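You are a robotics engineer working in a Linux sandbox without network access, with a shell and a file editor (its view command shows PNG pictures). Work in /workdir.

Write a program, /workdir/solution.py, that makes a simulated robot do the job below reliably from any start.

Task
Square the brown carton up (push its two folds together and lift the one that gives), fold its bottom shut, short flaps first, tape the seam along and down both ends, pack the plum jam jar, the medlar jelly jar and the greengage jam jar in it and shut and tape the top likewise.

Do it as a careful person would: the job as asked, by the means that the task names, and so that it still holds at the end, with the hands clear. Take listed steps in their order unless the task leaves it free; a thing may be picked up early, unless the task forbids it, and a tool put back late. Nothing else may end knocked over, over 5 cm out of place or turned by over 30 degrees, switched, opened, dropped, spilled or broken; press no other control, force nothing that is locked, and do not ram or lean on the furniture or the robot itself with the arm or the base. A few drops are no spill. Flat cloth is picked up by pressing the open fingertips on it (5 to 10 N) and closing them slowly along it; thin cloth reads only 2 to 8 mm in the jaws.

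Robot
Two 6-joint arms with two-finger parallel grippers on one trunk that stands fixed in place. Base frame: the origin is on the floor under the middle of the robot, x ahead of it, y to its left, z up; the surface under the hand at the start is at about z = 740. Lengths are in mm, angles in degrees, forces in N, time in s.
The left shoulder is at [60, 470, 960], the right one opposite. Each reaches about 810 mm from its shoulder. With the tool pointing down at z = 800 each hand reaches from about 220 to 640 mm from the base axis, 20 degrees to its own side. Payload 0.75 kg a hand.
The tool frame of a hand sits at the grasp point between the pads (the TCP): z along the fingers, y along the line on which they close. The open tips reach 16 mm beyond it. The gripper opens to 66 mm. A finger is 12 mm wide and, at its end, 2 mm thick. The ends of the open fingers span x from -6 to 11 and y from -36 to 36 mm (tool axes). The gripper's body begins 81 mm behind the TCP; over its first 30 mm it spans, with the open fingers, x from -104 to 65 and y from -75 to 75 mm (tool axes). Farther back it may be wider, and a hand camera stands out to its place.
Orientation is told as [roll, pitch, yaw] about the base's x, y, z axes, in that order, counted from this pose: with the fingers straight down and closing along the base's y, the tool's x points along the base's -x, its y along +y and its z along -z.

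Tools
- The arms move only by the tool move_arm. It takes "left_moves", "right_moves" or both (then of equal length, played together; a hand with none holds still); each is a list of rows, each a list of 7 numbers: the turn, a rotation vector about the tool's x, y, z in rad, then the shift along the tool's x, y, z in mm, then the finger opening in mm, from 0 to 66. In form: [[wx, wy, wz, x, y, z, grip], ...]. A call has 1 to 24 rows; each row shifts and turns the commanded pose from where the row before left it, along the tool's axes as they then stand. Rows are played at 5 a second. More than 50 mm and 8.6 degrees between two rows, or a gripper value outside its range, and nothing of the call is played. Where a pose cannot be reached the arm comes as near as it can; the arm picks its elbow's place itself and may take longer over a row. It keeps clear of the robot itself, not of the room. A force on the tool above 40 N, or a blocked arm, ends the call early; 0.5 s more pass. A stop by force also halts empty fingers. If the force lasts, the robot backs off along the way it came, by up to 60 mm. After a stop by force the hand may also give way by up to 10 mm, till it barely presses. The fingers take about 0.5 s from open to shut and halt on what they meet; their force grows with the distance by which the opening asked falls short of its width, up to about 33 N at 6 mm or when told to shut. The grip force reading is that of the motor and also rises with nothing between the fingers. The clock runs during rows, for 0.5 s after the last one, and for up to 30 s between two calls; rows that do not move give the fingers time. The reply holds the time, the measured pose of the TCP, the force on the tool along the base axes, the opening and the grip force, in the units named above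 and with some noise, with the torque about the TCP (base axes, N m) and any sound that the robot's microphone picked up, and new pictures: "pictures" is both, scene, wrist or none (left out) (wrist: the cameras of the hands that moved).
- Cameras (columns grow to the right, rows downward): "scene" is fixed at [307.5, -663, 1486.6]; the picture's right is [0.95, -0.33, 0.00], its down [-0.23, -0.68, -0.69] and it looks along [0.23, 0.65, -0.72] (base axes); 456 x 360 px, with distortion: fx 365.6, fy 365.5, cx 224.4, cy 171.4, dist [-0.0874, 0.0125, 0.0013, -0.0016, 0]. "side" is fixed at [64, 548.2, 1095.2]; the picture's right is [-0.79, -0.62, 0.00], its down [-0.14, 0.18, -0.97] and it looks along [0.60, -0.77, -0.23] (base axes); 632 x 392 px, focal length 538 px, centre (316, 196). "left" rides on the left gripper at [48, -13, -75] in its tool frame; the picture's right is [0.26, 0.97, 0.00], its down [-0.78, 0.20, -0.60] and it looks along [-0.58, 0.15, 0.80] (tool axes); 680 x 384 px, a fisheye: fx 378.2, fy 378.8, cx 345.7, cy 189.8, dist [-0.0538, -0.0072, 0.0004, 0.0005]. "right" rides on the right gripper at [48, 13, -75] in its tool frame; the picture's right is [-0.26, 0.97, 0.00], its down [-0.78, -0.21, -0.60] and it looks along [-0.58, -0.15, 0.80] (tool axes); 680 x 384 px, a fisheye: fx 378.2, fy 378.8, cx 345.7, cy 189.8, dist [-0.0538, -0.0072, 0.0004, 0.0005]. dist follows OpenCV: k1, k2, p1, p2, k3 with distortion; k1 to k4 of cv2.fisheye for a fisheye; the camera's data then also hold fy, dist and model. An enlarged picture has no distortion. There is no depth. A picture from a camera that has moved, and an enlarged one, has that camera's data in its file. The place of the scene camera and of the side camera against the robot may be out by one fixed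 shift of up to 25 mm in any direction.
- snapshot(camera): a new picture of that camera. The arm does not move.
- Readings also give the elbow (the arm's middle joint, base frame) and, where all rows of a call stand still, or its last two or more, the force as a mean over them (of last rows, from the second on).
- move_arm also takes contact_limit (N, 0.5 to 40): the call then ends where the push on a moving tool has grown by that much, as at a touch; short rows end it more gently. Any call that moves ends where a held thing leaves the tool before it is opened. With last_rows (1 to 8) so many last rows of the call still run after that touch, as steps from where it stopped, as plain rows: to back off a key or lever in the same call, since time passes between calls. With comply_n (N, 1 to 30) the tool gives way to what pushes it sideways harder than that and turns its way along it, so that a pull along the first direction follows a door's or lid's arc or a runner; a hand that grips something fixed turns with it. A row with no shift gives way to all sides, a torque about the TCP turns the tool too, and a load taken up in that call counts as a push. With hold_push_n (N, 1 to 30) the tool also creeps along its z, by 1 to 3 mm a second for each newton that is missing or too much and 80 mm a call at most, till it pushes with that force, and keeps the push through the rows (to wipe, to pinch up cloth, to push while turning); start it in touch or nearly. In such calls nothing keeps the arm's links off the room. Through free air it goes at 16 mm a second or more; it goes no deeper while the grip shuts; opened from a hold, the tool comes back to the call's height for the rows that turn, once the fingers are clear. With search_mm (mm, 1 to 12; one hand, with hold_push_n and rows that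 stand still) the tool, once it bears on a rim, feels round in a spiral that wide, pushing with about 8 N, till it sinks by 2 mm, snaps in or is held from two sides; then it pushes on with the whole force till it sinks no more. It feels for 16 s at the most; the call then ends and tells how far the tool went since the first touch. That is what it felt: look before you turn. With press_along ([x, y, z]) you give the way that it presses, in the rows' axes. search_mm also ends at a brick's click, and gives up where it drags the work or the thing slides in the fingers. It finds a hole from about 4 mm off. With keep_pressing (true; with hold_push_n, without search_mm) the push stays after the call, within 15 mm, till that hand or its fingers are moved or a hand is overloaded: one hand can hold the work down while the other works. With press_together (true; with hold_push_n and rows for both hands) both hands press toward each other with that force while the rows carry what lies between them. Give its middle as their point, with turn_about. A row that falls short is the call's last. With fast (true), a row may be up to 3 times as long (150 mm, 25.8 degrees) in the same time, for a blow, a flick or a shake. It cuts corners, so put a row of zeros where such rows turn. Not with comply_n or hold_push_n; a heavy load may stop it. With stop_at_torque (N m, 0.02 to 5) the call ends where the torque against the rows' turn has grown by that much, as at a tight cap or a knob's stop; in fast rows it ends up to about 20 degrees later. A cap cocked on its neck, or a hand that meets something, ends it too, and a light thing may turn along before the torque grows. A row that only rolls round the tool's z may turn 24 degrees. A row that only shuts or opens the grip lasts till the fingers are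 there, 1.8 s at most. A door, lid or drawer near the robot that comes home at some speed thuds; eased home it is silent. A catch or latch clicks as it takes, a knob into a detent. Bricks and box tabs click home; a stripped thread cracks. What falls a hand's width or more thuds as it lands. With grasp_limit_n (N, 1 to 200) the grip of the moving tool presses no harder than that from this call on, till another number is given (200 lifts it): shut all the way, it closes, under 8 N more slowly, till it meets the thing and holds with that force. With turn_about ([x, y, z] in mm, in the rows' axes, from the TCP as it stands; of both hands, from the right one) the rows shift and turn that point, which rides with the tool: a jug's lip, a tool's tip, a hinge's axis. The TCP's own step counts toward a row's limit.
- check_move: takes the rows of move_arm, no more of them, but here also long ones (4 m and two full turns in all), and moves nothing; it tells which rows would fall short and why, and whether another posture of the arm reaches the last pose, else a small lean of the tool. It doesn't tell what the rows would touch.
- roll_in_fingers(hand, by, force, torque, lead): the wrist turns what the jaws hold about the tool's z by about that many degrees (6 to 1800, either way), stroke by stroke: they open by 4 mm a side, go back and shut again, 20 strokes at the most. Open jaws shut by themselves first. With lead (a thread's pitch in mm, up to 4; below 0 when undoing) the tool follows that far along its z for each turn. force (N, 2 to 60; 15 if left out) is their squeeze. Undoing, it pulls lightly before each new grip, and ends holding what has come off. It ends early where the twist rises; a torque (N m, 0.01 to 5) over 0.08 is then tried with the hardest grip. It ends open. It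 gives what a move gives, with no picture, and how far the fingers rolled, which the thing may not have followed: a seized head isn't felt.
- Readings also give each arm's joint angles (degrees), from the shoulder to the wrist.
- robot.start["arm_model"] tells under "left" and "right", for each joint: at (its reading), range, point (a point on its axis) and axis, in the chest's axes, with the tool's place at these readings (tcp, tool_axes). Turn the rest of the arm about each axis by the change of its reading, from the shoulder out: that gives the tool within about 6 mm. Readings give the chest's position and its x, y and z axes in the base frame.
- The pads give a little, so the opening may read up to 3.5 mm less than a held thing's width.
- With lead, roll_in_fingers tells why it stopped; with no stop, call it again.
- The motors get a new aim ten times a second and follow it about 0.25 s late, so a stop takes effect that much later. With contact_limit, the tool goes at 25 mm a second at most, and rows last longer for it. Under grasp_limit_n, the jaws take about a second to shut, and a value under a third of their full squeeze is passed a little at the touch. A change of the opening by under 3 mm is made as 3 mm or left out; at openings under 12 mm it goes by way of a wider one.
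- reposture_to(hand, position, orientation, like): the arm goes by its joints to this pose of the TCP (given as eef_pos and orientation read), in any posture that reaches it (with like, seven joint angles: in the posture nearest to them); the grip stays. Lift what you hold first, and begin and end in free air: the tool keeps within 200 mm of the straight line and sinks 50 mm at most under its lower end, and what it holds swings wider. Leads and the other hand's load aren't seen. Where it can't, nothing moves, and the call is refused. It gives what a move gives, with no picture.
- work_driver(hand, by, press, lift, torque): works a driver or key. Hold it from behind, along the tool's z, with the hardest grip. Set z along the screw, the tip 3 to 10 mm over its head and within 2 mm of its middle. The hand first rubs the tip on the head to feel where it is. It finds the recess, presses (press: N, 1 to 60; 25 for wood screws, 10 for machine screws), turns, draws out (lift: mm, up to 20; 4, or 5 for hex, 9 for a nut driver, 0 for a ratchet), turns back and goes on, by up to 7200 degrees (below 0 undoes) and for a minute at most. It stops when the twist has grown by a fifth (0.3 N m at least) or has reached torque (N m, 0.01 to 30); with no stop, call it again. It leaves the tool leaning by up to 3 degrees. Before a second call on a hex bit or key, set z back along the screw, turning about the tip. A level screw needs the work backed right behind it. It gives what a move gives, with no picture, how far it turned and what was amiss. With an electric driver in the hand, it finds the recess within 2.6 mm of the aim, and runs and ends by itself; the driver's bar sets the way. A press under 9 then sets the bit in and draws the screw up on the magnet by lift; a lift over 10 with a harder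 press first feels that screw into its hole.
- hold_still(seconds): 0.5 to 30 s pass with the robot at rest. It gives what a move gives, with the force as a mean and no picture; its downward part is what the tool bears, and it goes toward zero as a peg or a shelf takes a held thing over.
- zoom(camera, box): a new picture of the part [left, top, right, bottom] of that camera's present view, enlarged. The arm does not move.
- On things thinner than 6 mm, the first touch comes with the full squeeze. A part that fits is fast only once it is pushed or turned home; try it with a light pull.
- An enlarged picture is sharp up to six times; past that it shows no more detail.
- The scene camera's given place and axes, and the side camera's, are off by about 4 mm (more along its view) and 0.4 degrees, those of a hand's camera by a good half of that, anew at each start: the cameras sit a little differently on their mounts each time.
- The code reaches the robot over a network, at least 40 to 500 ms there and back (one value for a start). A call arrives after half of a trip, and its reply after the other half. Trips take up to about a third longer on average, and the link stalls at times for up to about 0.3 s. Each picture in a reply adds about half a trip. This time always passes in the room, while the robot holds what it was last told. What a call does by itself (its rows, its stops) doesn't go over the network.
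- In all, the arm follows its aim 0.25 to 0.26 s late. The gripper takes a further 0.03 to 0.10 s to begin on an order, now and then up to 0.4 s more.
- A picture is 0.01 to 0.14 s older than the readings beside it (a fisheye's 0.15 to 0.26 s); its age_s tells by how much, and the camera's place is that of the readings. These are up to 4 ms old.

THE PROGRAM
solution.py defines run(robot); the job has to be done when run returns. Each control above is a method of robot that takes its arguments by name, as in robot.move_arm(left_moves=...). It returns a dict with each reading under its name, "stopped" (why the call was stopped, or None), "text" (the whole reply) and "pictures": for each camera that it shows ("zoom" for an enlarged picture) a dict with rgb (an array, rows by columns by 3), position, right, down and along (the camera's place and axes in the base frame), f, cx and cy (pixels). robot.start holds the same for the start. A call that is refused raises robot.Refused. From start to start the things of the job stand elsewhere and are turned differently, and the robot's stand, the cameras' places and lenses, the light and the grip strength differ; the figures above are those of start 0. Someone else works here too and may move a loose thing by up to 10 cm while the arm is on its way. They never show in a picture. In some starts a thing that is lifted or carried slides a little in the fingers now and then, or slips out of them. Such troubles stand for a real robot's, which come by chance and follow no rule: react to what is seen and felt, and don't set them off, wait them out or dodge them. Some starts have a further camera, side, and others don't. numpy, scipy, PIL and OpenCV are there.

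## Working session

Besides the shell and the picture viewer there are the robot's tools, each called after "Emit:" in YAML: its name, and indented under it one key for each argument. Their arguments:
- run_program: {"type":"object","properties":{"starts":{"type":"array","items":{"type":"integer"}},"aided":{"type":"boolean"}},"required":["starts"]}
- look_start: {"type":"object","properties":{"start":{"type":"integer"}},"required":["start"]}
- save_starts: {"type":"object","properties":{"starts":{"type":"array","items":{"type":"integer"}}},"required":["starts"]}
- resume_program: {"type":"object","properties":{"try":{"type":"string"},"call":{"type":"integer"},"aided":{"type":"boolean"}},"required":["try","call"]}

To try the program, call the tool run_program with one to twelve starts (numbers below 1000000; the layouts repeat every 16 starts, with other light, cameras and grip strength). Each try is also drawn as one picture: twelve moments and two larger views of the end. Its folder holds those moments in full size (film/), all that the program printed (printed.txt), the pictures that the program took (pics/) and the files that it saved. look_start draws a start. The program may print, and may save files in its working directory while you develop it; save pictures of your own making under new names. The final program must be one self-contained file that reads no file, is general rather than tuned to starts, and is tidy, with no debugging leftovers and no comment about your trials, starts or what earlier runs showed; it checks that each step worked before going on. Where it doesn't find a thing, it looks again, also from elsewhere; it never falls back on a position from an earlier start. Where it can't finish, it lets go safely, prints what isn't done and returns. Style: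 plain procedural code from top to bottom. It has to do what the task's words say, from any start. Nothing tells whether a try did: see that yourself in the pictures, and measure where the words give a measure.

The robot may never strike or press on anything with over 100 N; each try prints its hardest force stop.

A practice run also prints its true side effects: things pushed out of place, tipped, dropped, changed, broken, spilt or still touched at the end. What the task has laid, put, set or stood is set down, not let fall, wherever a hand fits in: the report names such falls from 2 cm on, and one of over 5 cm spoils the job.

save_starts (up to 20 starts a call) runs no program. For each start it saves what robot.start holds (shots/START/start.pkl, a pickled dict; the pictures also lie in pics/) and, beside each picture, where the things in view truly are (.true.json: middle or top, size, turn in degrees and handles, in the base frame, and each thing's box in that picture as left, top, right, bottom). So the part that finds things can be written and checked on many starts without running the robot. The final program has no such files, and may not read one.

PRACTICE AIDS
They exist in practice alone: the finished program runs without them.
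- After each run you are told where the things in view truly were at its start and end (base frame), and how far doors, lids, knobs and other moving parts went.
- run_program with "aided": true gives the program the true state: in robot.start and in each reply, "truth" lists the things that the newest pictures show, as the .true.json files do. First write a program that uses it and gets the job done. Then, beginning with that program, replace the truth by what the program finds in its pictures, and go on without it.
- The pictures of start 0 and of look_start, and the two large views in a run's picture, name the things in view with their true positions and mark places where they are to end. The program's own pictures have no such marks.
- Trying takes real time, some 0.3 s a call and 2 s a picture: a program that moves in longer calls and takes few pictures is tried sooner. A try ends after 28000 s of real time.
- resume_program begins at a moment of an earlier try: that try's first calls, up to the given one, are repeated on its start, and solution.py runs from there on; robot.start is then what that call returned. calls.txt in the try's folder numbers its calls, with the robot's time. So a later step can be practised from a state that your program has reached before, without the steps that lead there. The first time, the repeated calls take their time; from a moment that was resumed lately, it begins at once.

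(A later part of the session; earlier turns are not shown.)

```bash
cd /workdir; cat src/a_base.py src/b_motion.py
```

```text
"""Sets up the brown carton, tapes its bottom, packs the three jars and tapes its top.

Lengths are in mm and angles in degrees. A pose is (p, R): the point midway between the
fingertips and the tool's axes as columns, both in the room as the calibrated arms see it.
"""
from types import SimpleNamespace

import cv2
import numpy as np
from scipy.optimize import least_squares
from scipy.spatial import ConvexHull
from scipy.spatial.transform import Rotation

X, Y, Z, STILL = np.eye(4, 3)
HANDS = ("left", "right")
OTHER = {"left": "right", "right": "left"}
SIDE = {"left": 1, "right": -1}
TABLE = 740.0

# What the program knows as it goes: the robot, its last reply, the calibration, the things.
S = SimpleNamespace()


class Trouble(Exception):
    """A step did not work."""


# ---------------------------------------------------------------- geometry

CROSS = np.cross(np.eye(3), np.eye(3)[:, None]).reshape(3, 9)


def vec(*values):
    return np.array(values, float)


def norm(v):
    return np.sqrt(np.square(v).sum(-1))


def unit(v):
    return v / norm(v)[..., None]


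def level(v):
    return v * vec(1, 1, 0)


def sin(a):
    return np.sin(np.radians(a))


def cos(a):
    return np.cos(np.radians(a))


def azimuth(v):
    return np.degrees(np.arctan2(v[1], v[0]))


def wrap(a, period=360):
    return (a + period / 2) % period - period / 2


def turn(w):
    """The rotation matrices of rotation vectors in degrees."""
    angle = norm(w)[..., None, None] + 1e-12
    K = (w @ CROSS).reshape(w.shape[:-1] + (3, 3)) / angle
    return np.eye(3) + sin(angle) * K + (1 - cos(angle)) * K @ K


def turn_of(R):
    return Rotation.from_matrix(R).as_rotvec(degrees=True)


def heading(a):
    return vec(cos(a), sin(a), 0)


def tool_axes(z, x):
    """The tool's axes with the fingers along z and the camera as nearly toward x as can be."""
    z = unit(z)
    x = unit(x - z * (x @ z))
    return np.column_stack([x, np.cross(z, x), z])


def leaning(toward, tilt, camera):
    """The tool's axes, leaning by tilt from upright so that the hand lies toward a level direction."""
    return tool_axes(-toward * sin(tilt) - Z * cos(tilt), camera)


def moved(pose, shift):
    return pose[0] + shift, pose[1]


def between(a, b, share):
    return a[0] + (b[0] - a[0]) * share, turn(turn_of(b[1] @ a[1].T) * share) @ a[1]


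def block_distance(points, block):
    """Signed distances of points from a block, given as (middle, axes, half sizes)."""
    middle, axes, half = block
    d = np.abs((points - middle) @ axes) - half
    return norm(np.maximum(d, 0)) + np.minimum(d.max(-1), 0)


# ---------------------------------------------------------------- the arms' model

SHOULDER = {"left": vec(60, 470, 960), "right": vec(60, -470, 960)}
UPPER_ARM, FOREARM, WRIST_TO_TCP, TCP_TO_TIP = vec(60, 0, 300), 300.0, 199.8, vec(2.5, 0, 16)
JOINT_LOW, JOINT_HIGH = vec(-175, -104, 20, -175, -105, -175), vec(175, 70, 178, 175, 126, 175)
TOOL_DOWN = np.diag([-1., 1., -1.])
DECK = (vec(-110, 0, 803), np.eye(3), vec(300, 700, 30))

# Balls (x, y, z from the tips in tool axes, radius) that fill a finger and the rest of the hand.
FINGER_BALLS = np.array([(3, 1, -3, 3), (-3, 1, -3, 3), (0, 4, -14, 7), (8, 8, -30, 8), (-8, 8, -30, 8),
                         (15, 12, -48, 10), (-15, 12, -48, 10), (16, 15, -70, 13), (-16, 15, -70, 13)], float)
HAND_BALLS = np.array([(-2, y, -106, 23) for y in (-55, -20, 20, 55)] + [
    (-89, -8, -133, 27), (-89, 8, -133, 27), (-47, 0, -128, 20), (-2, 0, -146, 36), (-2, 0, -186, 34),
    (-2, 0, -216, 36), (52, 13, -94, 14), (33, 13, -98, 9)], float)


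def links(hand, q):
    """TCP, tool axes, elbow and wrist of an ideal arm at joint angles q, or at each row of them."""
    q1, q2, q3, q4, q5, q6 = np.moveaxis(q, -1, 0)[..., None]
    s = -SIDE[hand]
    R = turn(Z * s * q1)
    elbow = SHOULDER[hand] + R @ turn(Y * q2) @ UPPER_ARM
    R = R @ turn(Y * (q2 + q3 - 90))
    wrist = elbow + R[..., 0] * FOREARM
    R = R @ turn(X * s * q4) @ turn(Y * q5) @ turn(X * s * q6) @ turn(Y * 90)
    return wrist + R[..., 2] * WRIST_TO_TCP, R, elbow, wrist


def ideal_joints(hand, tcp, R, flip):
    """Joint angles of an ideal arm for a pose, and the mm by which it is too short. flip: sign of joint 5."""
    s = -SIDE[hand]
    w = tcp - R[:, 2] * WRIST_TO_TCP - SHOULDER[hand]
    a, b = norm(UPPER_ARM), FOREARM
    d = np.clip(norm(w), 30, a + b - 1)
    crank = np.degrees(np.arctan2(UPPER_ARM[0], UPPER_ARM[2]))
    q2 = np.degrees(np.arctan2(norm(w[:2]), w[2]) - np.arccos((a * a + d * d - b * b) / (2 * a * d))) - crank
    q3 = 180 - np.degrees(np.arccos((a * a + b * b - d * d) / (2 * a * b))) + crank
    M = (turn(Z * azimuth(w)) @ turn(Y * (q2 + q3 - 90))).T @ R @ turn(Y * -90)
    q5 = flip * np.degrees(np.arccos(np.clip(M[0, 0], -1, 1)))
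    q4, q6 = azimuth(flip * vec(-M[2, 0], M[1, 0])), azimuth(flip * vec(M[0, 2], M[0, 1]))
    return vec(s * azimuth(w), q2, q3, s * q4, q5, s * q6), norm(w) - d


def true_pose(hand, q, errors=None):
    """Where the fingertips are at joint readings q.

    An arm's errors are three rows: joint offsets, the shift and turn of its base, those of its camera.
    """
    errors = S.errors[hand] if errors is None else errors
    tcp, R = links(hand, q + errors[0])[:2]
    W = turn(errors[1, 3:])
    return SHOULDER[hand] + (tcp + R @ TCP_TO_TIP - SHOULDER[hand]) @ W.T + errors[1, :3], W @ R


def joints_for(hand, pose, flip):
    """Joint readings that put the fingertips at a pose, and the room left to the nearest limit."""
    errors = S.errors[hand]
    W = turn(errors[1, 3:]).T
    tcp = SHOULDER[hand] + W @ (pose[0] - pose[1] @ TCP_TO_TIP - errors[1, :3] - SHOULDER[hand])
    q, short = ideal_joints(hand, tcp, W @ pose[1], flip)
    q = q - errors[0]
    return q, min((q - JOINT_LOW).min(), (JOINT_HIGH - q).min(), flip * q[4] - 3) - abs(short)


def flip_of(q):
    return 1 if q[4] >= 0 else -1


def carried(balls, pose):
    """Balls given in tool axes, in the room."""
    centres = balls[:, :3] @ np.swapaxes(pose[1], -1, -2) + pose[0][..., None, :]
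    return np.concatenate([centres, np.broadcast_to(balls[:, 3:], centres.shape[:-1] + (1,))], -1)


def hand_balls(hand, opening):
    finger = FINGER_BALLS + vec(0, opening / 2, 0, 0)
    return np.vstack([finger, finger * vec(1, -1, 1, 1), HAND_BALLS * vec(1, -SIDE[hand], 1, 1)])


def arm_balls(hand, q, opening):
    """Balls that fill the fingers, the hand, the arm and what it carries."""
    _, _, elbow, wrist = links(hand, q + S.errors[hand][0])
    arm = [wrist + (elbow - wrist) * t for t in np.linspace(.12, 1, 7)]
    arm = np.stack(arm + [elbow + (SHOULDER[hand] - elbow) * t for t in (.15, .3, .45)], -2)
    pose = true_pose(hand, q)
    return np.concatenate([carried(hand_balls(hand, opening), pose), np.insert(arm, 3, 34, -1),
                           carried(S.load[hand], pose)], -2)


def ball_gap(a, b):
    return (norm(a[..., None, :3] - b[..., None, :, :3]) - a[..., None, 3] - b[..., None, :, 3]).min((-1, -2))


def block_gap(balls, blocks):
    return np.min([(block_distance(balls[..., :3], b) - balls[..., 3]).min(-1) for b in blocks], 0)


# ---------------------------------------------------------------- readings

def read_pose(reply, hand):
    """The TCP's pose as the motors tell it."""
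    R = Rotation.from_euler("xyz", reply[hand + "_orientation"], degrees=True).as_matrix() @ TOOL_DOWN
    return np.array(reply[hand + "_eef_pos"], float), R


def read_joints(reply, hand):
    coarse = np.delete(np.array(reply[hand + "_joint angles"], float), 2)
    fine = ideal_joints(hand, *read_pose(reply, hand), flip_of(coarse))[0]
    return np.r_[np.clip(fine[:3], coarse[:3] - .05, coarse[:3] + .05), coarse[3:]]


def take(reply):
    S.reply = reply
    S.joints = {hand: read_joints(reply, hand) for hand in HANDS}
    return reply


def where(hand):
    return true_pose(hand, S.joints[hand])


def aimed(hand):
    return true_pose(hand, S.aim[hand])


def lag(hand):
    """How far the fingertips are from where they are told to be."""
    return where(hand)[0] - aimed(hand)[0]


def width(hand):
    return S.reply[hand + "_gripper_width"]


def wait(seconds):
    take(S.robot.hold_still(seconds=seconds))


# ---------------------------------------------------------------- moving

JOINT_FRICTION, JOINT_STIFFNESS = vec(.1, .55, .45, .28, .22, .17), vec(1.25, 4.6, 4, 1.2, 1.2, .2)
NOTHING, NOWHERE = np.zeros((0, 4)), np.zeros((1, 4))
HELD_WIDTHS = {"carton": (1.4, 5), "tape gun": (17, 28), "jar": (42, 54)}


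def strain(hand, q, force, point):
    """How far the joints must be ordered on to exert a force at a point given in tool axes."""
    p, R = true_pose(hand, q + np.eye(7, 6) * .1)
    places = p + R @ point
    return (places[:6] - places[6]) @ force / np.radians(.1) / 1000 / JOINT_STIFFNESS


def command_for(hand, q):
    """The order that brings the joints to q in spite of their friction, their sag and what they bear."""
    S.lead[hand] = np.clip(S.lead[hand] + (q - S.aim[hand]) / .2, -1, 1)
    S.aim[hand] = q
    sag = vec(0, .7 * sin(q[1] + 11) + .9 * sin(q[1] + q[2]) - .35, .45 * sin(q[1] + q[2]), 0, 0, 0)
    if S.weight[hand]:
        sag -= strain(hand, q, Z * S.weight[hand], S.load[hand][:, :3].mean(0))
    return q + S.lead[hand] * JOINT_FRICTION + S.trim[hand] - sag + strain(hand, q, S.push[hand], S.point[hand])


def start_afresh(hand):
    """Takes the place where the arm stands as its aim."""
    S.aim[hand], S.command[hand] = S.joints[hand], links(hand, S.joints[hand])[:2]
    S.lead[hand], S.trim[hand], S.push[hand], S.unsure[hand] = np.zeros(6), np.zeros(6), STILL, True


def reposture(hand, q):
    tcp, R = links(hand, q)[:2]
    angles = Rotation.from_matrix(R @ TOOL_DOWN).as_euler("xyz", degrees=True)
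    take(S.robot.reposture_to(hand=hand, position=tcp.tolist(), orientation=angles.tolist(), like=np.insert(q, 2, 0).tolist()))
    S.aim[hand], S.command[hand], S.unsure[hand] = q, (tcp, R), False


def play(track, **options):
    """Plays a track: for each row, by hand, joint angles, an opening and a push. Tells whether it ran to its end."""
    rows = {hand: [] for hand in track[0]}
    for step in track:
        old = dict(S.command)
        for hand, (q, S.opening[hand], S.push[hand]) in step.items():
            S.command[hand] = links(hand, command_for(hand, q))[:2]
        parts = int(max(max(norm(S.command[h][0] - old[h][0]) / 49, norm(turn_of(S.command[h][1] @ old[h][1].T)) / 8.4)
                        for h in step)) + 1
        for hand in step:
            poses = [between(old[hand], S.command[hand], k / parts) for k in range(parts + 1)]
            rows[hand] += [[*np.radians(turn_of(a[1].T @ b[1])).tolist(), *((b[0] - a[0]) @ a[1]).tolist(), float(S.opening[hand])]
                           for a, b in zip(poses, poses[1:])]
    count = len(next(iter(rows.values())))
    for part in np.array_split(np.arange(count), (count + 23) // 24):
        reply = take(S.robot.move_arm(**{h + "_moves": [r[i] for i in part] for h, r in rows.items()}, **options))
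        stopped = reply["stopped"] or "out of reach" in reply["text"]
        if stopped:
            note("STOP", reply["stopped"] or [t for t in reply["text"].split("\n") if "out of reach" in t])  #D
            for hand in HANDS if reply["stopped"] else rows:
                start_afresh(hand)
        for hand in rows:
            if S.weight[hand] and (width(hand) < HELD_WIDTHS[S.held[hand]][0] / 2 or "left the tool" in str(stopped)):
                S.weight[hand] = 0
                raise Trouble("the %s has slipped out of the fingers" % S.held[hand])
        if stopped:
            return False
    return True


def goal(hand, pose=None, opening=None, push=None):
    """A waypoint: a hand's pose, opening and the force that it exerts. What is left out stays."""
    return {hand: (pose, opening, push)}


def glide(*waypoints, speed=20, spin=5, **options):
    """Moves the fingertips along straight lines. speed and spin are the most mm and degrees of a row."""
    hands = [h for h in HANDS if any(h in w for w in waypoints)]
    now, track = {h: (aimed(h), S.opening[h], S.push[h]) for h in hands}, []
    for waypoint in waypoints:
        then = {h: [old if new is None else new for old, new in zip(now[h], waypoint.get(h, now[h]))] for h in hands}
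        count = int(max(max(norm(then[h][0][0] - now[h][0][0]) / speed, norm(then[h][2] - now[h][2]) / 2.5,
                            norm(turn_of(then[h][0][1] @ now[h][0][1].T)) / spin) for h in hands) + .99)
        for share in np.linspace(0, 1, max(count, 1) + 1)[1:]:
            found = {h: joints_for(h, between(now[h][0], then[h][0], share), flip_of(S.aim[h])) for h in hands}
            last = {h: track[-1][h][0] if track else S.aim[h] for h in hands}
            if any(room < 0 or np.abs(q - last[h]).max() > 90 for h, (q, room) in found.items()):
                note("REACH", found)  #D
                raise Trouble("a move is out of the arm's reach")
            track.append({h: (found[h][0], then[h][1], now[h][2] + (then[h][2] - now[h][2]) * share) for h in hands})
        now = then
    return play(track, **options)


def go(hand, *poses, **options):
    return glide(*[goal(hand, pose) for pose in poses], **options)


def shift(hand, by, **options):
    return go(hand, moved(aimed(hand), by), **options)


def grip(hand, opening, **options):
    return glide(*[goal(hand, opening=opening)] * 2, **options)


def take_hold(hand, thing):
    grip(hand, 0)
    note("hold", thing, width(hand), lag(hand))  #D
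    if not HELD_WIDTHS[thing][0] < width(hand) < HELD_WIDTHS[thing][1]:
        raise Trouble("the fingers have missed the %s" % thing)
    S.held[hand] = thing


def let_go(hand, opening):
    S.held[hand], S.load[hand], S.weight[hand], S.point[hand] = None, NOTHING, 0, STILL
    grip(hand, opening)


def touch_down(*hands):
    """Lowers the fingertips till they bear on something. Returns the heights at which they do."""
    for _ in range(9):
        sinking = [h for h in hands if lag(h)[2] < 7 and S.reply[h + "_ft_force"][2] < 11]
        if sinking:
            glide({h: (moved(aimed(h), -Z * 2.5), None, None) for h in sinking})
    note("touch", *[(where(h)[0][2], lag(h)[2], S.reply[h + "_ft_force"][2]) for h in hands])  #D
    return {h: where(h)[0][2] for h in hands}


def correct(hand, most, gain=.9, way=None):
    """Trims a hand's orders by what it falls short of its aim, but not the way it pushes. Returns that, in mm."""
    p, R = where(hand)
    way = S.push[hand] / (norm(S.push[hand]) + 1e-9) if way is None else way
    off = lag(hand) + (R - aimed(hand)[1]) @ S.point[hand]
    short = S.aim[hand] - joints_for(hand, (p - way * (off @ way), R), flip_of(S.aim[hand]))[0]
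    off = norm(off - way * (off @ way))
    if off > 1.5:
        S.trim[hand] = np.clip(S.trim[hand] + short * gain, -most, most)
        S.lead[hand] = np.clip(S.lead[hand] + short / .1, -1, 1)
    return off


def settle(*hands, most=2):
    """Trims the orders, by at most so many degrees, till the hands stand where they are aimed."""
    for _ in range(3):
        off = [goal(h) for h in hands if correct(h, most) > 1.5]
        if not off:
            return
        glide(*[dict(item for waypoint in off for item in waypoint.items())] * 2)


def slacken(*hands):
    for hand in hands:
        S.trim[hand] = np.zeros(6)


def force_through(*waypoints, **options):
    """Moves along waypoints against a load, trimming the orders at each."""
    for waypoint in waypoints:
        if not glide(waypoint, **options):
            return False
        for hand in waypoint:
            correct(hand, vec(7, 3, 3, 4, 6, 4), .7)
    return True


# ---------------------------------------------------------------- finding a way

FIXED = [DECK, (vec(0, 0, TABLE - 50), np.eye(3), vec(2000, 2000, 50)), (vec(-220, 0, 1200), np.eye(3), vec(80, 150, 400))] + [
    (p - Z * 60, np.eye(3), vec(60, 80, 80)) for p in SHOULDER.values()]
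PACE = vec(6, 5, 6, 9, 8, 12)
REST = vec(10, -25, 85, 0, 95, 10)


def obstacles(*but):
    return FIXED + [block for name, blocks in S.things.items() if name not in but for block in blocks]


def clearance(hand, q, opening, blocks, other=None):
    """The gap between an arm at q and the blocks or the other arm."""
    balls = arm_balls(hand, q, opening)
    other = arm_balls(OTHER[hand], S.aim[OTHER[hand]], S.opening[OTHER[hand]]) if other is None else other
    return np.minimum(block_gap(balls, blocks), ball_gap(balls, other) - 12)


def joint_line(a, b, pace=PACE):
    return np.linspace(a, b, int(np.abs((b - a) / pace).max()) + 2)[1:]


def find_way(hand, end, opening):
    """Corners of a free path of the joints, found by growing two random trees toward each other."""
    blocks, start = obstacles(), S.aim[hand]
    ends = np.array([start, end])
    snug = np.minimum(clearance(hand, ends, opening, blocks), 22) - 2

    def free(a, b):
        q = joint_line(a, b, PACE / 4)
        away = np.abs((q[:, None] - ends) / PACE).max(-1)
        return (clearance(hand, q, opening, blocks) > np.minimum((snug + 4 * away).min(1), 20)).all()

    trees, random = [[[start]], [[end]]], np.random.default_rng(1)
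    way = [start, end] if free(start, end) else None
    for attempt in range(1500):
        if way:
            break
        mine, theirs = trees[attempt % 2], trees[1 - attempt % 2]
        middle = start + (end - start) * random.random()
        target = middle + (REST - middle) * random.random() * vec(1, 1, 1, .3, .3, .3) + random.normal(size=6) * PACE * 3
        branch = min(mine, key=lambda b: norm((b[-1] - target) / PACE))
        new = joint_line(branch[-1], np.clip(target, JOINT_LOW + 4, JOINT_HIGH - 4), PACE * random.uniform(1, 6))[0]
        if abs(new[4]) > 12 and free(branch[-1], new):
            mine.append(branch + [new])
            other = min(theirs, key=lambda b: norm((b[-1] - new) / PACE))
            if free(new, other[-1]):
                way = (mine[-1] + other[::-1])[::1 if attempt % 2 == 0 else -1]
    if not way:
        raise Trouble("no free way for the %s arm" % hand)
    corners = [0]
    while corners[-1] < len(way) - 1:
        here = corners[-1]
        corners.append(next(k for k in range(len(way) - 1, here, -1) if k == here + 1 or free(way[here], way[k])))
    return [way[k] for k in corners]


def travel(hand, q, opening=None, pace=1.0):
    """Takes an arm through free air to joint angles q."""
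    opening = S.opening[hand] if opening is None else opening
    for _ in range(2):
        if S.unsure[hand]:
            reposture(hand, S.joints[hand])
        S.trim[hand] = np.zeros(6)
        corners = find_way(hand, q, max(opening, S.opening[hand]))
        steps = np.vstack([joint_line(a, b, PACE * pace) for a, b in zip(corners, corners[1:])])
        steps = steps[np.abs(steps[:, 4]) > min(6, abs(q[4]) - .1)]
        flips = np.flatnonzero(np.diff(np.sign(np.r_[S.aim[hand][4], steps[:, 4]])))
        for k, part in enumerate(np.split(steps, flips)):
            if k:
                reposture(hand, part[0])
            if len(part) and not play([{hand: (step, opening, STILL)} for step in part]):
                break
        else:
            return
    raise Trouble("the %s arm was stopped on its way" % hand)


def rest(*hands):
    for hand in hands:
        travel(hand, REST)


def posture(hand, ways, opening=66, but=(), other=None, least=-1e9, spare=1):
    """Of several ways, each a list of poses, the one that the arm follows with most room.

    Returns its number and the joint angles at its first pose. least is the gap that it has to keep,
    spare the degrees to the joints' limits.
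    """
    best, blocks = (-1e9, None, None), [b for b in obstacles(*but) if b is not FIXED[1]]
    for number, poses in enumerate(ways):
        for flip in (1, -1):
            q, room = map(np.array, zip(*[joints_for(hand, pose, flip) for pose in poses]))
            if room.min() < spare or np.abs(np.diff(q, axis=0)).max(initial=0) > 100:
                continue
            gap = clearance(hand, q, opening, blocks, other).min()
            score = min(room.min(), 15) + 2 * min(gap, 12) - .01 * np.abs(q[0] - S.aim[hand]).sum()
            if gap > least and score > best[0]:
                best = score, number, q[0]
    if best[1] is None:
        raise Trouble("the %s arm cannot reach" % hand)
    best[0] > 25 or note("posture", hand, *best)  #D
    return best[1:]


def first_that_works(plan, choices):
    for choice in choices:
        try:
            return choice, plan(choice)
        except Trouble:
            pass
    raise Trouble("the arm has no room or reach for a step")
```

```bash
cd /workdir; cat src/d_looking.py src/d_start.py src/d_up.py
```

```text
# ---------------------------------------------------------------- looking

def begin(robot):
    S.robot, S.things, S.jars, S.packed, S.maybe = robot, {}, {}, [], []
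    S.box, S.doubted, S.gun_home, S.held = None, STILL, None, {h: None for h in HANDS}
    S.errors, S.load = {h: np.zeros((3, 6)) for h in HANDS}, {h: NOTHING for h in HANDS}
    S.weight, S.point = {h: 0 for h in HANDS}, {h: STILL for h in HANDS}
    S.aim, S.command, S.lead, S.trim, S.push, S.unsure = {}, {}, {}, {}, {}, {}
    take(robot.start)
    S.opening = {h: min(max(width(h), 0), 66) for h in HANDS}
    for hand in HANDS:
        start_afresh(hand)


def look(name):
    wait(.5)
    return make_view(name, S.robot.snapshot(camera=name)["pictures"][name], S.reply)


def camera_pose(hand, target, toward, elevation, distance, roll=0):
    """The pose at which a hand's camera faces a target from a level direction."""
    s = SIDE[hand]
    along = -toward * cos(elevation) - Z * sin(elevation)
    R = turn(along * roll) @ tool_axes(along, np.cross(along, Z)) @ tool_axes(vec(-.58, .15 * s, .8), vec(.26 * s, .97, 0)).T
    return target - along * distance - R @ (vec(48, -13 * s, -75) - TCP_TO_TIP), R


def face(hand, target, bearing, elevation, distance):
    """Takes a hand to where its camera faces a target, as nearly from the given side as it can."""
    best, blocks = (-1e9, None), obstacles()
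    for swing in (0, -20, 20, -45, 45):
        for rise in (0, 12, -12):
            for roll in range(0, 360, 30):
                pose = camera_pose(hand, target, heading(bearing + swing), min(elevation + rise, 88), distance, roll)
                q, room = joints_for(hand, pose, 1)
                score = -abs(swing) - abs(rise) - .1 * np.abs(q - S.aim[hand]).sum()
                if room > 8 and score > best[0] and clearance(hand, q, 66, blocks) > 25:
                    best = score, q
    if best[1] is None:
        raise Trouble("the %s hand finds no place to look from" % hand)
    travel(hand, best[1], 66)


def put_carton(box):
    S.box, S.things["carton"] = box, panels(box)


def fit_carton(views, box, doubt, flaps=None):
    """Fits a carton on the table to the views.

    doubt is in mm; flaps gives the doubt in the angles of those that may have moved.
    """
    flaps = flaps or {}

    def shaped(x):
        angles = {**box.flaps, **{key: box.flaps.get(key, 0) + a for key, a in zip(flaps, x[7:])}}
        rise = 0 if standing(box) else WIDTH / 2 * (sin(box.square + x[6]) - sin(box.square))
        return carton(box.middle + x[:3] + Z * rise, turn(x[3:6]) @ box.axes, box.square + x[6], angles)

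    def model(view, x):
        return view, brown_part(shaped(x))

    spread = vec(doubt, doubt, 2, 1, 1, doubt / 2, doubt / 3, *flaps.values())
    scales = [s for s in (32, 24, 16, 10, 6, 4, 2.5, 1.5, 1.5) if s < 1.5 * max([doubt, *flaps.values()]) + 3]
    x, _, share = fit_outline(views, model, spread, scales)
    return shaped(x), share


def survey(doubt=8, flap_doubt=6):
    """Looks at the carton with both hands and brings its model up to date. S.maybe lists shapes that it may have instead."""
    views, first = [], S.box

    def fit(shape, doubt):
        return fit_carton(views, shape, doubt, {(wall, upper_end(shape)): flap_doubt for wall in WALLS if standing(shape)})

    def sought(shape):
        yaw = azimuth(shape.axes[:, 0])
        place, found, _ = search(views, carton_marks(shape), shape.middle, 160, yaw + np.arange(-40, 41, 4), 5)
        return carton(place + Z * shape.middle[2], turn(Z * (found - yaw)) @ shape.axes, shape.square, shape.flaps)

    for bearing, elevation, distance, enough in ((100, 55, 330, .8), (140, 62, 430, .78), (120, 72, 470, .7))[not standing(first):]:
        for hand in HANDS:
            face(hand, first.middle + Z * 40 * standing(first), SIDE[hand] * bearing, elevation, distance)
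        views += [look(hand) for hand in HANDS]
        box, share = fit(first, doubt)
        for shape in (first, *S.maybe):
            if share < .9:
                box, share = max((box, share), fit(sought(shape), 14), key=lambda found: found[1])
        note("survey", share, *show(box))  #D
        if share > enough:
            S.maybe = []
            put_carton(box)
            truth("  is", (), ())  #D
            return
    raise Trouble("the carton does not look as it should")


def recheck(*hands):
    """A last look before the hands touch the carton. A doubt that a survey has since cleared is not raised again."""
    box, share = fit_carton([look(hand) for hand in hands], S.box, 6)
    off = norm(box.middle - S.box.middle) + 1.5 * norm(turn_of(box.axes @ S.box.axes.T))
    note("recheck", sys._getframe(1).f_code.co_name, share, off)  #D
    if (share < .6 or off > 11) and norm(S.box.middle - S.doubted) > 5:
        S.doubted = S.box.middle
        raise Trouble("the carton is not where it was")


# ---------------------------------------------------------------- finding the things

# Till they are found, low things may lie anywhere, and the leaflet may stand anywhere at the back.
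UNSEEN = [(vec(500, 0, TABLE), np.eye(3), vec(500, 900, 75)), (vec(760, -150, TABLE), np.eye(3), vec(250, 500, 270))]
OVERVIEW = {"left": ((430, 0), (430, 300)), "right": ((430, -170), (430, -480))}


def varied_postures(hand, target, count):
    """Joint angles, as unlike one another as can be, at which a hand's camera faces a target."""
    distance = max(380, norm(level(target - SHOULDER[hand])) - 260)
    q, room = map(np.array, zip(*[joints_for(hand, camera_pose(hand, target, heading(bearing), elevation, distance, roll), 1)
                                  for bearing in range(0, 360, 30) for elevation in (45, 60, 80) for roll in range(0, 360, 30)]))
    q = q[(room > 12) & (q[:, 4] > 25) & (np.abs(q[:, 3]) < 110)]
    q = q[clearance(hand, q, 66, obstacles()) > 35]
    chosen = [q[norm(q - S.aim[hand]).argmin()]]
    while len(chosen) < count:
        chosen.append(q[norm((q[:, None] - chosen) * vec(2, 2, 2, 1.5, 1.5, .6)).min(1).argmax()])
    for k in range(1, count):
        chosen[k:] = sorted(chosen[k:], key=lambda c: np.abs((c - chosen[k - 1]) / PACE).max())
    return chosen


def overview(bearing):
    views = []
    for hand in HANDS:
        for x, y in OVERVIEW[hand]:
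            face(hand, vec(x, y, TABLE), 180 - SIDE[hand] * bearing, 72, 420)
            views.append(look(hand))
        rest(hand)
    return views


def calibration_views(target, count):
    views = []
    for hand in HANDS:
        for q in varied_postures(hand, target, count):
            travel(hand, q, 66)
            views.append(look(hand))
        rest(hand)
    return views


def sight_flat_carton(count):
    """Calibrates both arms on the flat carton. Returns the views."""
    views = calibration_views(S.box.middle, count)
    place, yaw, _ = search(views, carton_marks(S.box), S.box.middle, 140, azimuth(S.box.axes[:, 0]) + np.arange(-30, 31, 3), 6)
    before = S.errors
    place, agreeing = calibrate(views, vec(*place[:2], yaw))
    note("calibrated", place, agreeing, *[S.errors[h][0] for h in HANDS])  #D
    if agreeing < count - 2:
        S.errors = before
        raise Trouble("the views of the flat carton do not agree")
    put_carton(flat_carton(*place))
    return list(map(placed, views))


def slot_light(views, box):
    """How light the flat carton is where the slots between its upper flaps should be, the darker half of it."""
    slots = box.middle + np.array([(-30, s * v, 6) for v in range(60, 115, 6) for s in (1, -1)]) @ box.axes.T
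    found = [sample(v.light, project(v, slots))[sample(v.clear, project(v, slots)) > .99] for v in views]
    return np.mean(np.concatenate(found))


def find_things():
    S.things = {"unseen": UNSEEN}
    views = overview((0, 30, -25)[S.tries % 3])
    place, yaw, score = search(views, carton_marks(flat_carton(0, 0, 0)), vec(400, -120, 0), 280, range(-160, 20, 3), 6)
    if score < .3:
        raise Trouble("the carton is not to be seen")
    put_carton(flat_carton(*place[:2], yaw))
    views = sight_flat_carton(6 + S.tries) + list(map(placed, views))
    put_carton(min((flat_carton(*S.box.middle[:2], azimuth(S.box.axes[:, 0]) + t) for t in (0, 180)), key=lambda box: slot_light(views, box)))
    jars = {name: search(views, jar_marks(name), vec(450, 150, 0), 330) for name in JARS}
    gun = search(views, GUN_MARKS, vec(440, -480, 0), 260, range(0, 360, 4))
    leaflet = search(views, LEAFLET_MARKS, vec(650, -150, 0), 240, range(-30, 31, 2), 5)
    note(jars, gun, leaflet)  #D
    if min(found[2] for found in (gun, leaflet, *jars.values())) < .3:
        raise Trouble("a jar, the tape gun or the leaflet is not to be seen")
    del S.things["unseen"]
    for name, found in jars.items():
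        put_jar(name, found[0] + Z * TABLE)
    put_gun(gun_at(*gun[0][:2], gun[1]))
    W = turn(Z * leaflet[1])
    axes = W @ tool_axes(LEAFLET_SLOPE, X)
    S.things["leaflet"] = [(leaflet[0] + Z * TABLE + axes @ vec(20, 0, LEAFLET_LENGTH / 2), axes, vec(20, LEAFLET_WIDTH / 2 + 8, LEAFLET_LENGTH / 2))]
    S.back = leaflet[0][0] - LEAFLET_WIDTH / 2 * abs(W[0, 1])
    S.parking = [foot for foot in PARKING if shows(views, "other", ring(foot, 45)).mean() < -.1]


# ---------------------------------------------------------------- setting the carton up

def drag_carton(spots, place, swing):
    """Slides the lying carton to a place and turns it, under the fingertips of the hands that press on its spots."""
    box = S.box
    steps = [(level(box.middle) + (place - level(box.middle)) * t, swing * t) for t in np.linspace(0, 1, 7)]
    axes, surface, top = {}, {hand: TABLE + 12 for hand in spots}, WIDTH * sin(box.square)

    def pose(hand, tool, middle, angle, height=0):
        return middle + turn(Z * angle) @ spots[hand] + Z * (surface[hand] + height), tool

    def all_at(step, height=0, force=0):
        return {hand: (pose(hand, axes[hand], *step, height), 30, -Z * force) for hand in spots}

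    rest(OTHER[next(iter(spots))])
    for hand in spots:
        outward = unit(level(SHOULDER[hand] - box.middle))
        choices = [leaning(outward, 9, heading(camera * -SIDE[hand])) for camera in range(0, 181, 30)]
        ways = [[pose(hand, tool, *steps[0], top + 55)] + [pose(hand, tool, *step) for step in steps[::2]] for tool in choices]
        number, q = posture(hand, ways, 30, but=["carton"], spare=4)
        axes[hand] = choices[number]
        travel(hand, q, 30)
    glide(all_at(steps[0], top + 8))
    settle(*spots)
    glide(all_at(steps[0], 5), speed=5)
    surface.update(touch_down(*spots))
    force_through(*[all_at(step, 0, 8) for step in steps + steps[-1:] * 2], speed=8)
    truth("dragged")  #D
    slacken(*spots)
    glide(all_at(steps[-1], 5), all_at(steps[-1], top + 55))
    put_carton(flat_carton(*place[:2], azimuth(box.axes[:, 0]) + swing))
    S.maybe = lying_shapes()
    survey()


def lying_shapes():
    return [flat_carton(*S.box.middle[:2], azimuth(S.box.axes[:, 0]), square) for square in (90, 70, 45, 20, 2)]


def centre_carton():
    """Brings the lying carton between the arms, with the fold that gives on the right."""
    place = vec(np.clip(S.back - 132, 350, 405), -55, 0)
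    for _ in range(9):
        box, swing = S.box, wrap(-90 - azimuth(S.box.axes[:, 0]))
        off = norm((box.middle - place) * vec(1, .5, 0))
        if off < 10 and abs(swing) < 4 or box.square > 15 and off < 55 and abs(swing) < 15:
            return
        if off > 40 or abs(swing) < 4:
            drag_carton({"right": box.axes @ vec(45, 20, 0)}, place, 0)
        else:
            swing = np.clip(swing, -45, 45)
            spot = heading(90 - swing / 2)
            spot = spot * min(125, 1 / np.abs(spot @ box.axes / vec(150, 98, 1)).max())
            drag_carton({"left": spot, "right": -spot}, place, swing)
    raise Trouble("the flat carton does not slide")


def place_flat_carton():
    survey()
    centre_carton()
    sight_flat_carton(8 + S.tries)


def open_carton(tilt, force):
    """The left fingertips back one fold, while the right ones push the other and lift it till the walls have gone past square."""
    box = S.box
    along, up = unit(level(box.axes[:, 0])), unit(level(box.axes[:, 1]))
    pivot = level(wall_frame(box, "front")[0]) + along * LENGTH / 2 + Z * (TABLE + CARD)
    lifting, first = leaning(along, tilt, along), box.square if box.square > 8 else 2
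    raised = {"left": 0, "right": 0}

    def backer(gap, height=0, push=STILL):
        return goal("left", (pivot - along * (LENGTH + 1 + gap) + Z * (raised["left"] + height - 2), backing), 0, push)

    def lifter(angle, gap=0, height=0, push=STILL):
        """At first the tips' upper corners bear on the fold; later their ends lie on the wall's outer edge."""
        edge = CARD * (angle > 90 - tilt)
        spot = pivot + (along * cos(angle) + Z * sin(angle)) * WIDTH + (along * sin(angle) - Z * cos(angle)) * edge
        return goal("right", (spot + lifting[:, 0] * (6 - edge) + along * gap + Z * (raised["right"] + height), lifting), 50, push)

    def squeeze(angle, share=1.0, down=0):
        push = -(along * cos(angle / 2.4) + Z * sin(angle / 2.4)) * np.interp(angle, (20, 60), (force, 7)) * share
        return lifter(angle, 0, 0, push - Z * down) | backer(0, 0, -level(push) - Z * 5)

    def span():
        return norm(where("right")[0] - where("left")[0])

    def diagonal(angle):
        return norm(X * LENGTH + heading(angle) * WIDTH)

    def withdraw():
        slacken(*HANDS)
        glide({hand: (moved(aimed(hand), Z * 3 - along * SIDE[hand] * 20), None, STILL) for hand in HANDS}, speed=6)
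        glide({hand: (moved(aimed(hand), Z * 70), None, None) for hand in HANDS})

    ways = []
    for camera in (up, -up):
        backing = leaning(-along, 49, camera)
        ways.append([backer(30, 70)["left"][0], backer(0)["left"][0]])
    number, q = posture("left", ways, 0, but=["carton"])
    backing = ways[number][0][1]
    travel("left", q, 0)
    way = [step["right"][0] for step in (lifter(first, 25, 60), lifter(first), lifter(70), lifter(138))]
    travel("right", posture("right", [way], 50, but=["carton"], other=NOWHERE)[1], 50)
    recheck(*HANDS)
    glide(backer(8, 14) | lifter(first, 8, 14), speed=10)
    settle(*HANDS)
    glide(backer(7, 2) | lifter(first, 7, 2 * (first == 2)), speed=4)
    for hand, height in touch_down(*HANDS[:1 + (first == 2)]).items():
        raised[hand] = height - (backer(0) | lifter(first))[hand][0][0][2]
    if max(map(abs, raised.values())) > 7:
        return withdraw()
    down = 4 * (first == 2)
    glide(squeeze(first, .2, down), squeeze(first, 1, down), squeeze(first), speed=3)
    truth("squeezed")  #D
    slack = span() - diagonal(first)
    for angle in [angle for angle in (6, 10, 15, 22, 30, 40, 52, 65, 80, 92, 102, 110) if angle > first]:
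        glide(squeeze(angle), speed=5)
        correct("right", vec(7, 3, 3, 4, 6, 4), .7, along * cos(angle) + Z * sin(angle))
        behind = span() - slack - diagonal(angle)
        note(angle, "behind", behind)  #D
        angle in (15, 80, 110) and truth("opening")  #D
        if behind < -20:
            return withdraw()
        if angle == 30 and behind > 6.5:
            slacken("right")
            glide(squeeze(15), squeeze(first), squeeze(first, 0), speed=6)
            return withdraw()
    slacken("right")
    press = -Z * 9 - along * 3
    glide(lifter(114, 0, 0, press), speed=4)
    glide(lifter(122, 0, 0, press) | backer(45, 4), speed=6)
    glide(backer(170, 130))
    truth("left out")  #D
    glide(lifter(130, 0, 0, press), lifter(139, 0, 0, press * 1.2), lifter(139), speed=4)
    truth("overbent")  #D
    glide(lifter(120), lifter(105), lifter(92, 10, 5), lifter(88, 30, 5), speed=8)
    shift("right", Z * 70 + along * 20)
    put_carton(flat_carton(*(pivot - along * (LENGTH / 2 + 20))[:2], azimuth(along), 90))


def square_up():
    for tilt, force in ((39, 21), (43, 23), (36, 25), (41, 28), (45, 26)):
        if S.box.square > 84:
            return
        centre_carton()
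        open_carton(tilt, force)
        S.maybe = lying_shapes()
        survey(20)
    if S.box.square < 84:
        raise Trouble("the carton does not square up")


def upend():
    """Takes the lying carton by a short bottom flap and stands it on its top flaps."""
    box, place = S.box, work_place()
    along, up = unit(level(box.axes[:, 0])), unit(level(box.axes[:, 1]))
    swing, start = wrap(WORK_BEARING - azimuth(along)), level(box.middle)

    def grasp(pitch, height, radius, back=0):
        axes = tool_axes(up * cos(pitch) - Z * sin(pitch), -Z)
        return on_flap(hinge(box, "left", -1), 0, radius, -CARD / 2) + Z * height - axes[:, 2] * back, axes

    def motion(tip, yaw, lift):
        W = turn(Z * swing * yaw) @ turn(-along * tip)
        height = TABLE + (WIDTH / 2 + CARD) * cos(tip) + (48 + FLAP) * sin(tip) + lift
        return start + (place - start) * tip / 90 + Z * height, W

    def carrying(pose, step):
        middle, W = motion(*step)
        return middle + W @ (pose[0] - box.middle), W @ pose[1]

    steps = [(0, 0, 25)] + [(90 * min(1.3 * t, 1), t * t, 25) for t in np.linspace(0, 1, 13)[1:]] + [(90, 1, 10)]
    holds = ((42, 5, 48), (48, 8, 52), (55, 1, 53))
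    number, q = posture("left", [[moved(grasp(*hold, 50), Z * 30), grasp(*hold)] + [carrying(grasp(*hold), step) for step in steps]
                                 for hold in holds], 30, but=["carton"], other=NOWHERE)
    hold = holds[number]
    rest("right")
    travel("left", q, 30)
    recheck("left")
    go("left", moved(grasp(*hold, 36), Z * 8))
    settle("left")
    go("left", grasp(*hold), speed=8)
    settle("left")
    take_hold("left", "carton")
    middle, W = motion(90, 1, 0)
    stood = carton(middle, W @ box.axes, box.square, box.flaps)
    S.maybe = [stood]
    S.weight["left"], S.load["left"] = .7, np.r_[grasp(*hold)[1].T @ (box.middle - grasp(*hold)[0]), 70][None]
    go("left", *[carrying(grasp(*hold), step) for step in steps], speed=12, spin=4)
    settle("left")
    truth("upended")  #D
    go("left", carrying(grasp(*hold), (90, 1, -2)), speed=3)
    let_go("left", 30)
    go("left", carrying(grasp(*hold, 70), (90, 1, 0)), speed=10)
    put_carton(stood)
    S.maybe = [box]
    survey(15)
```

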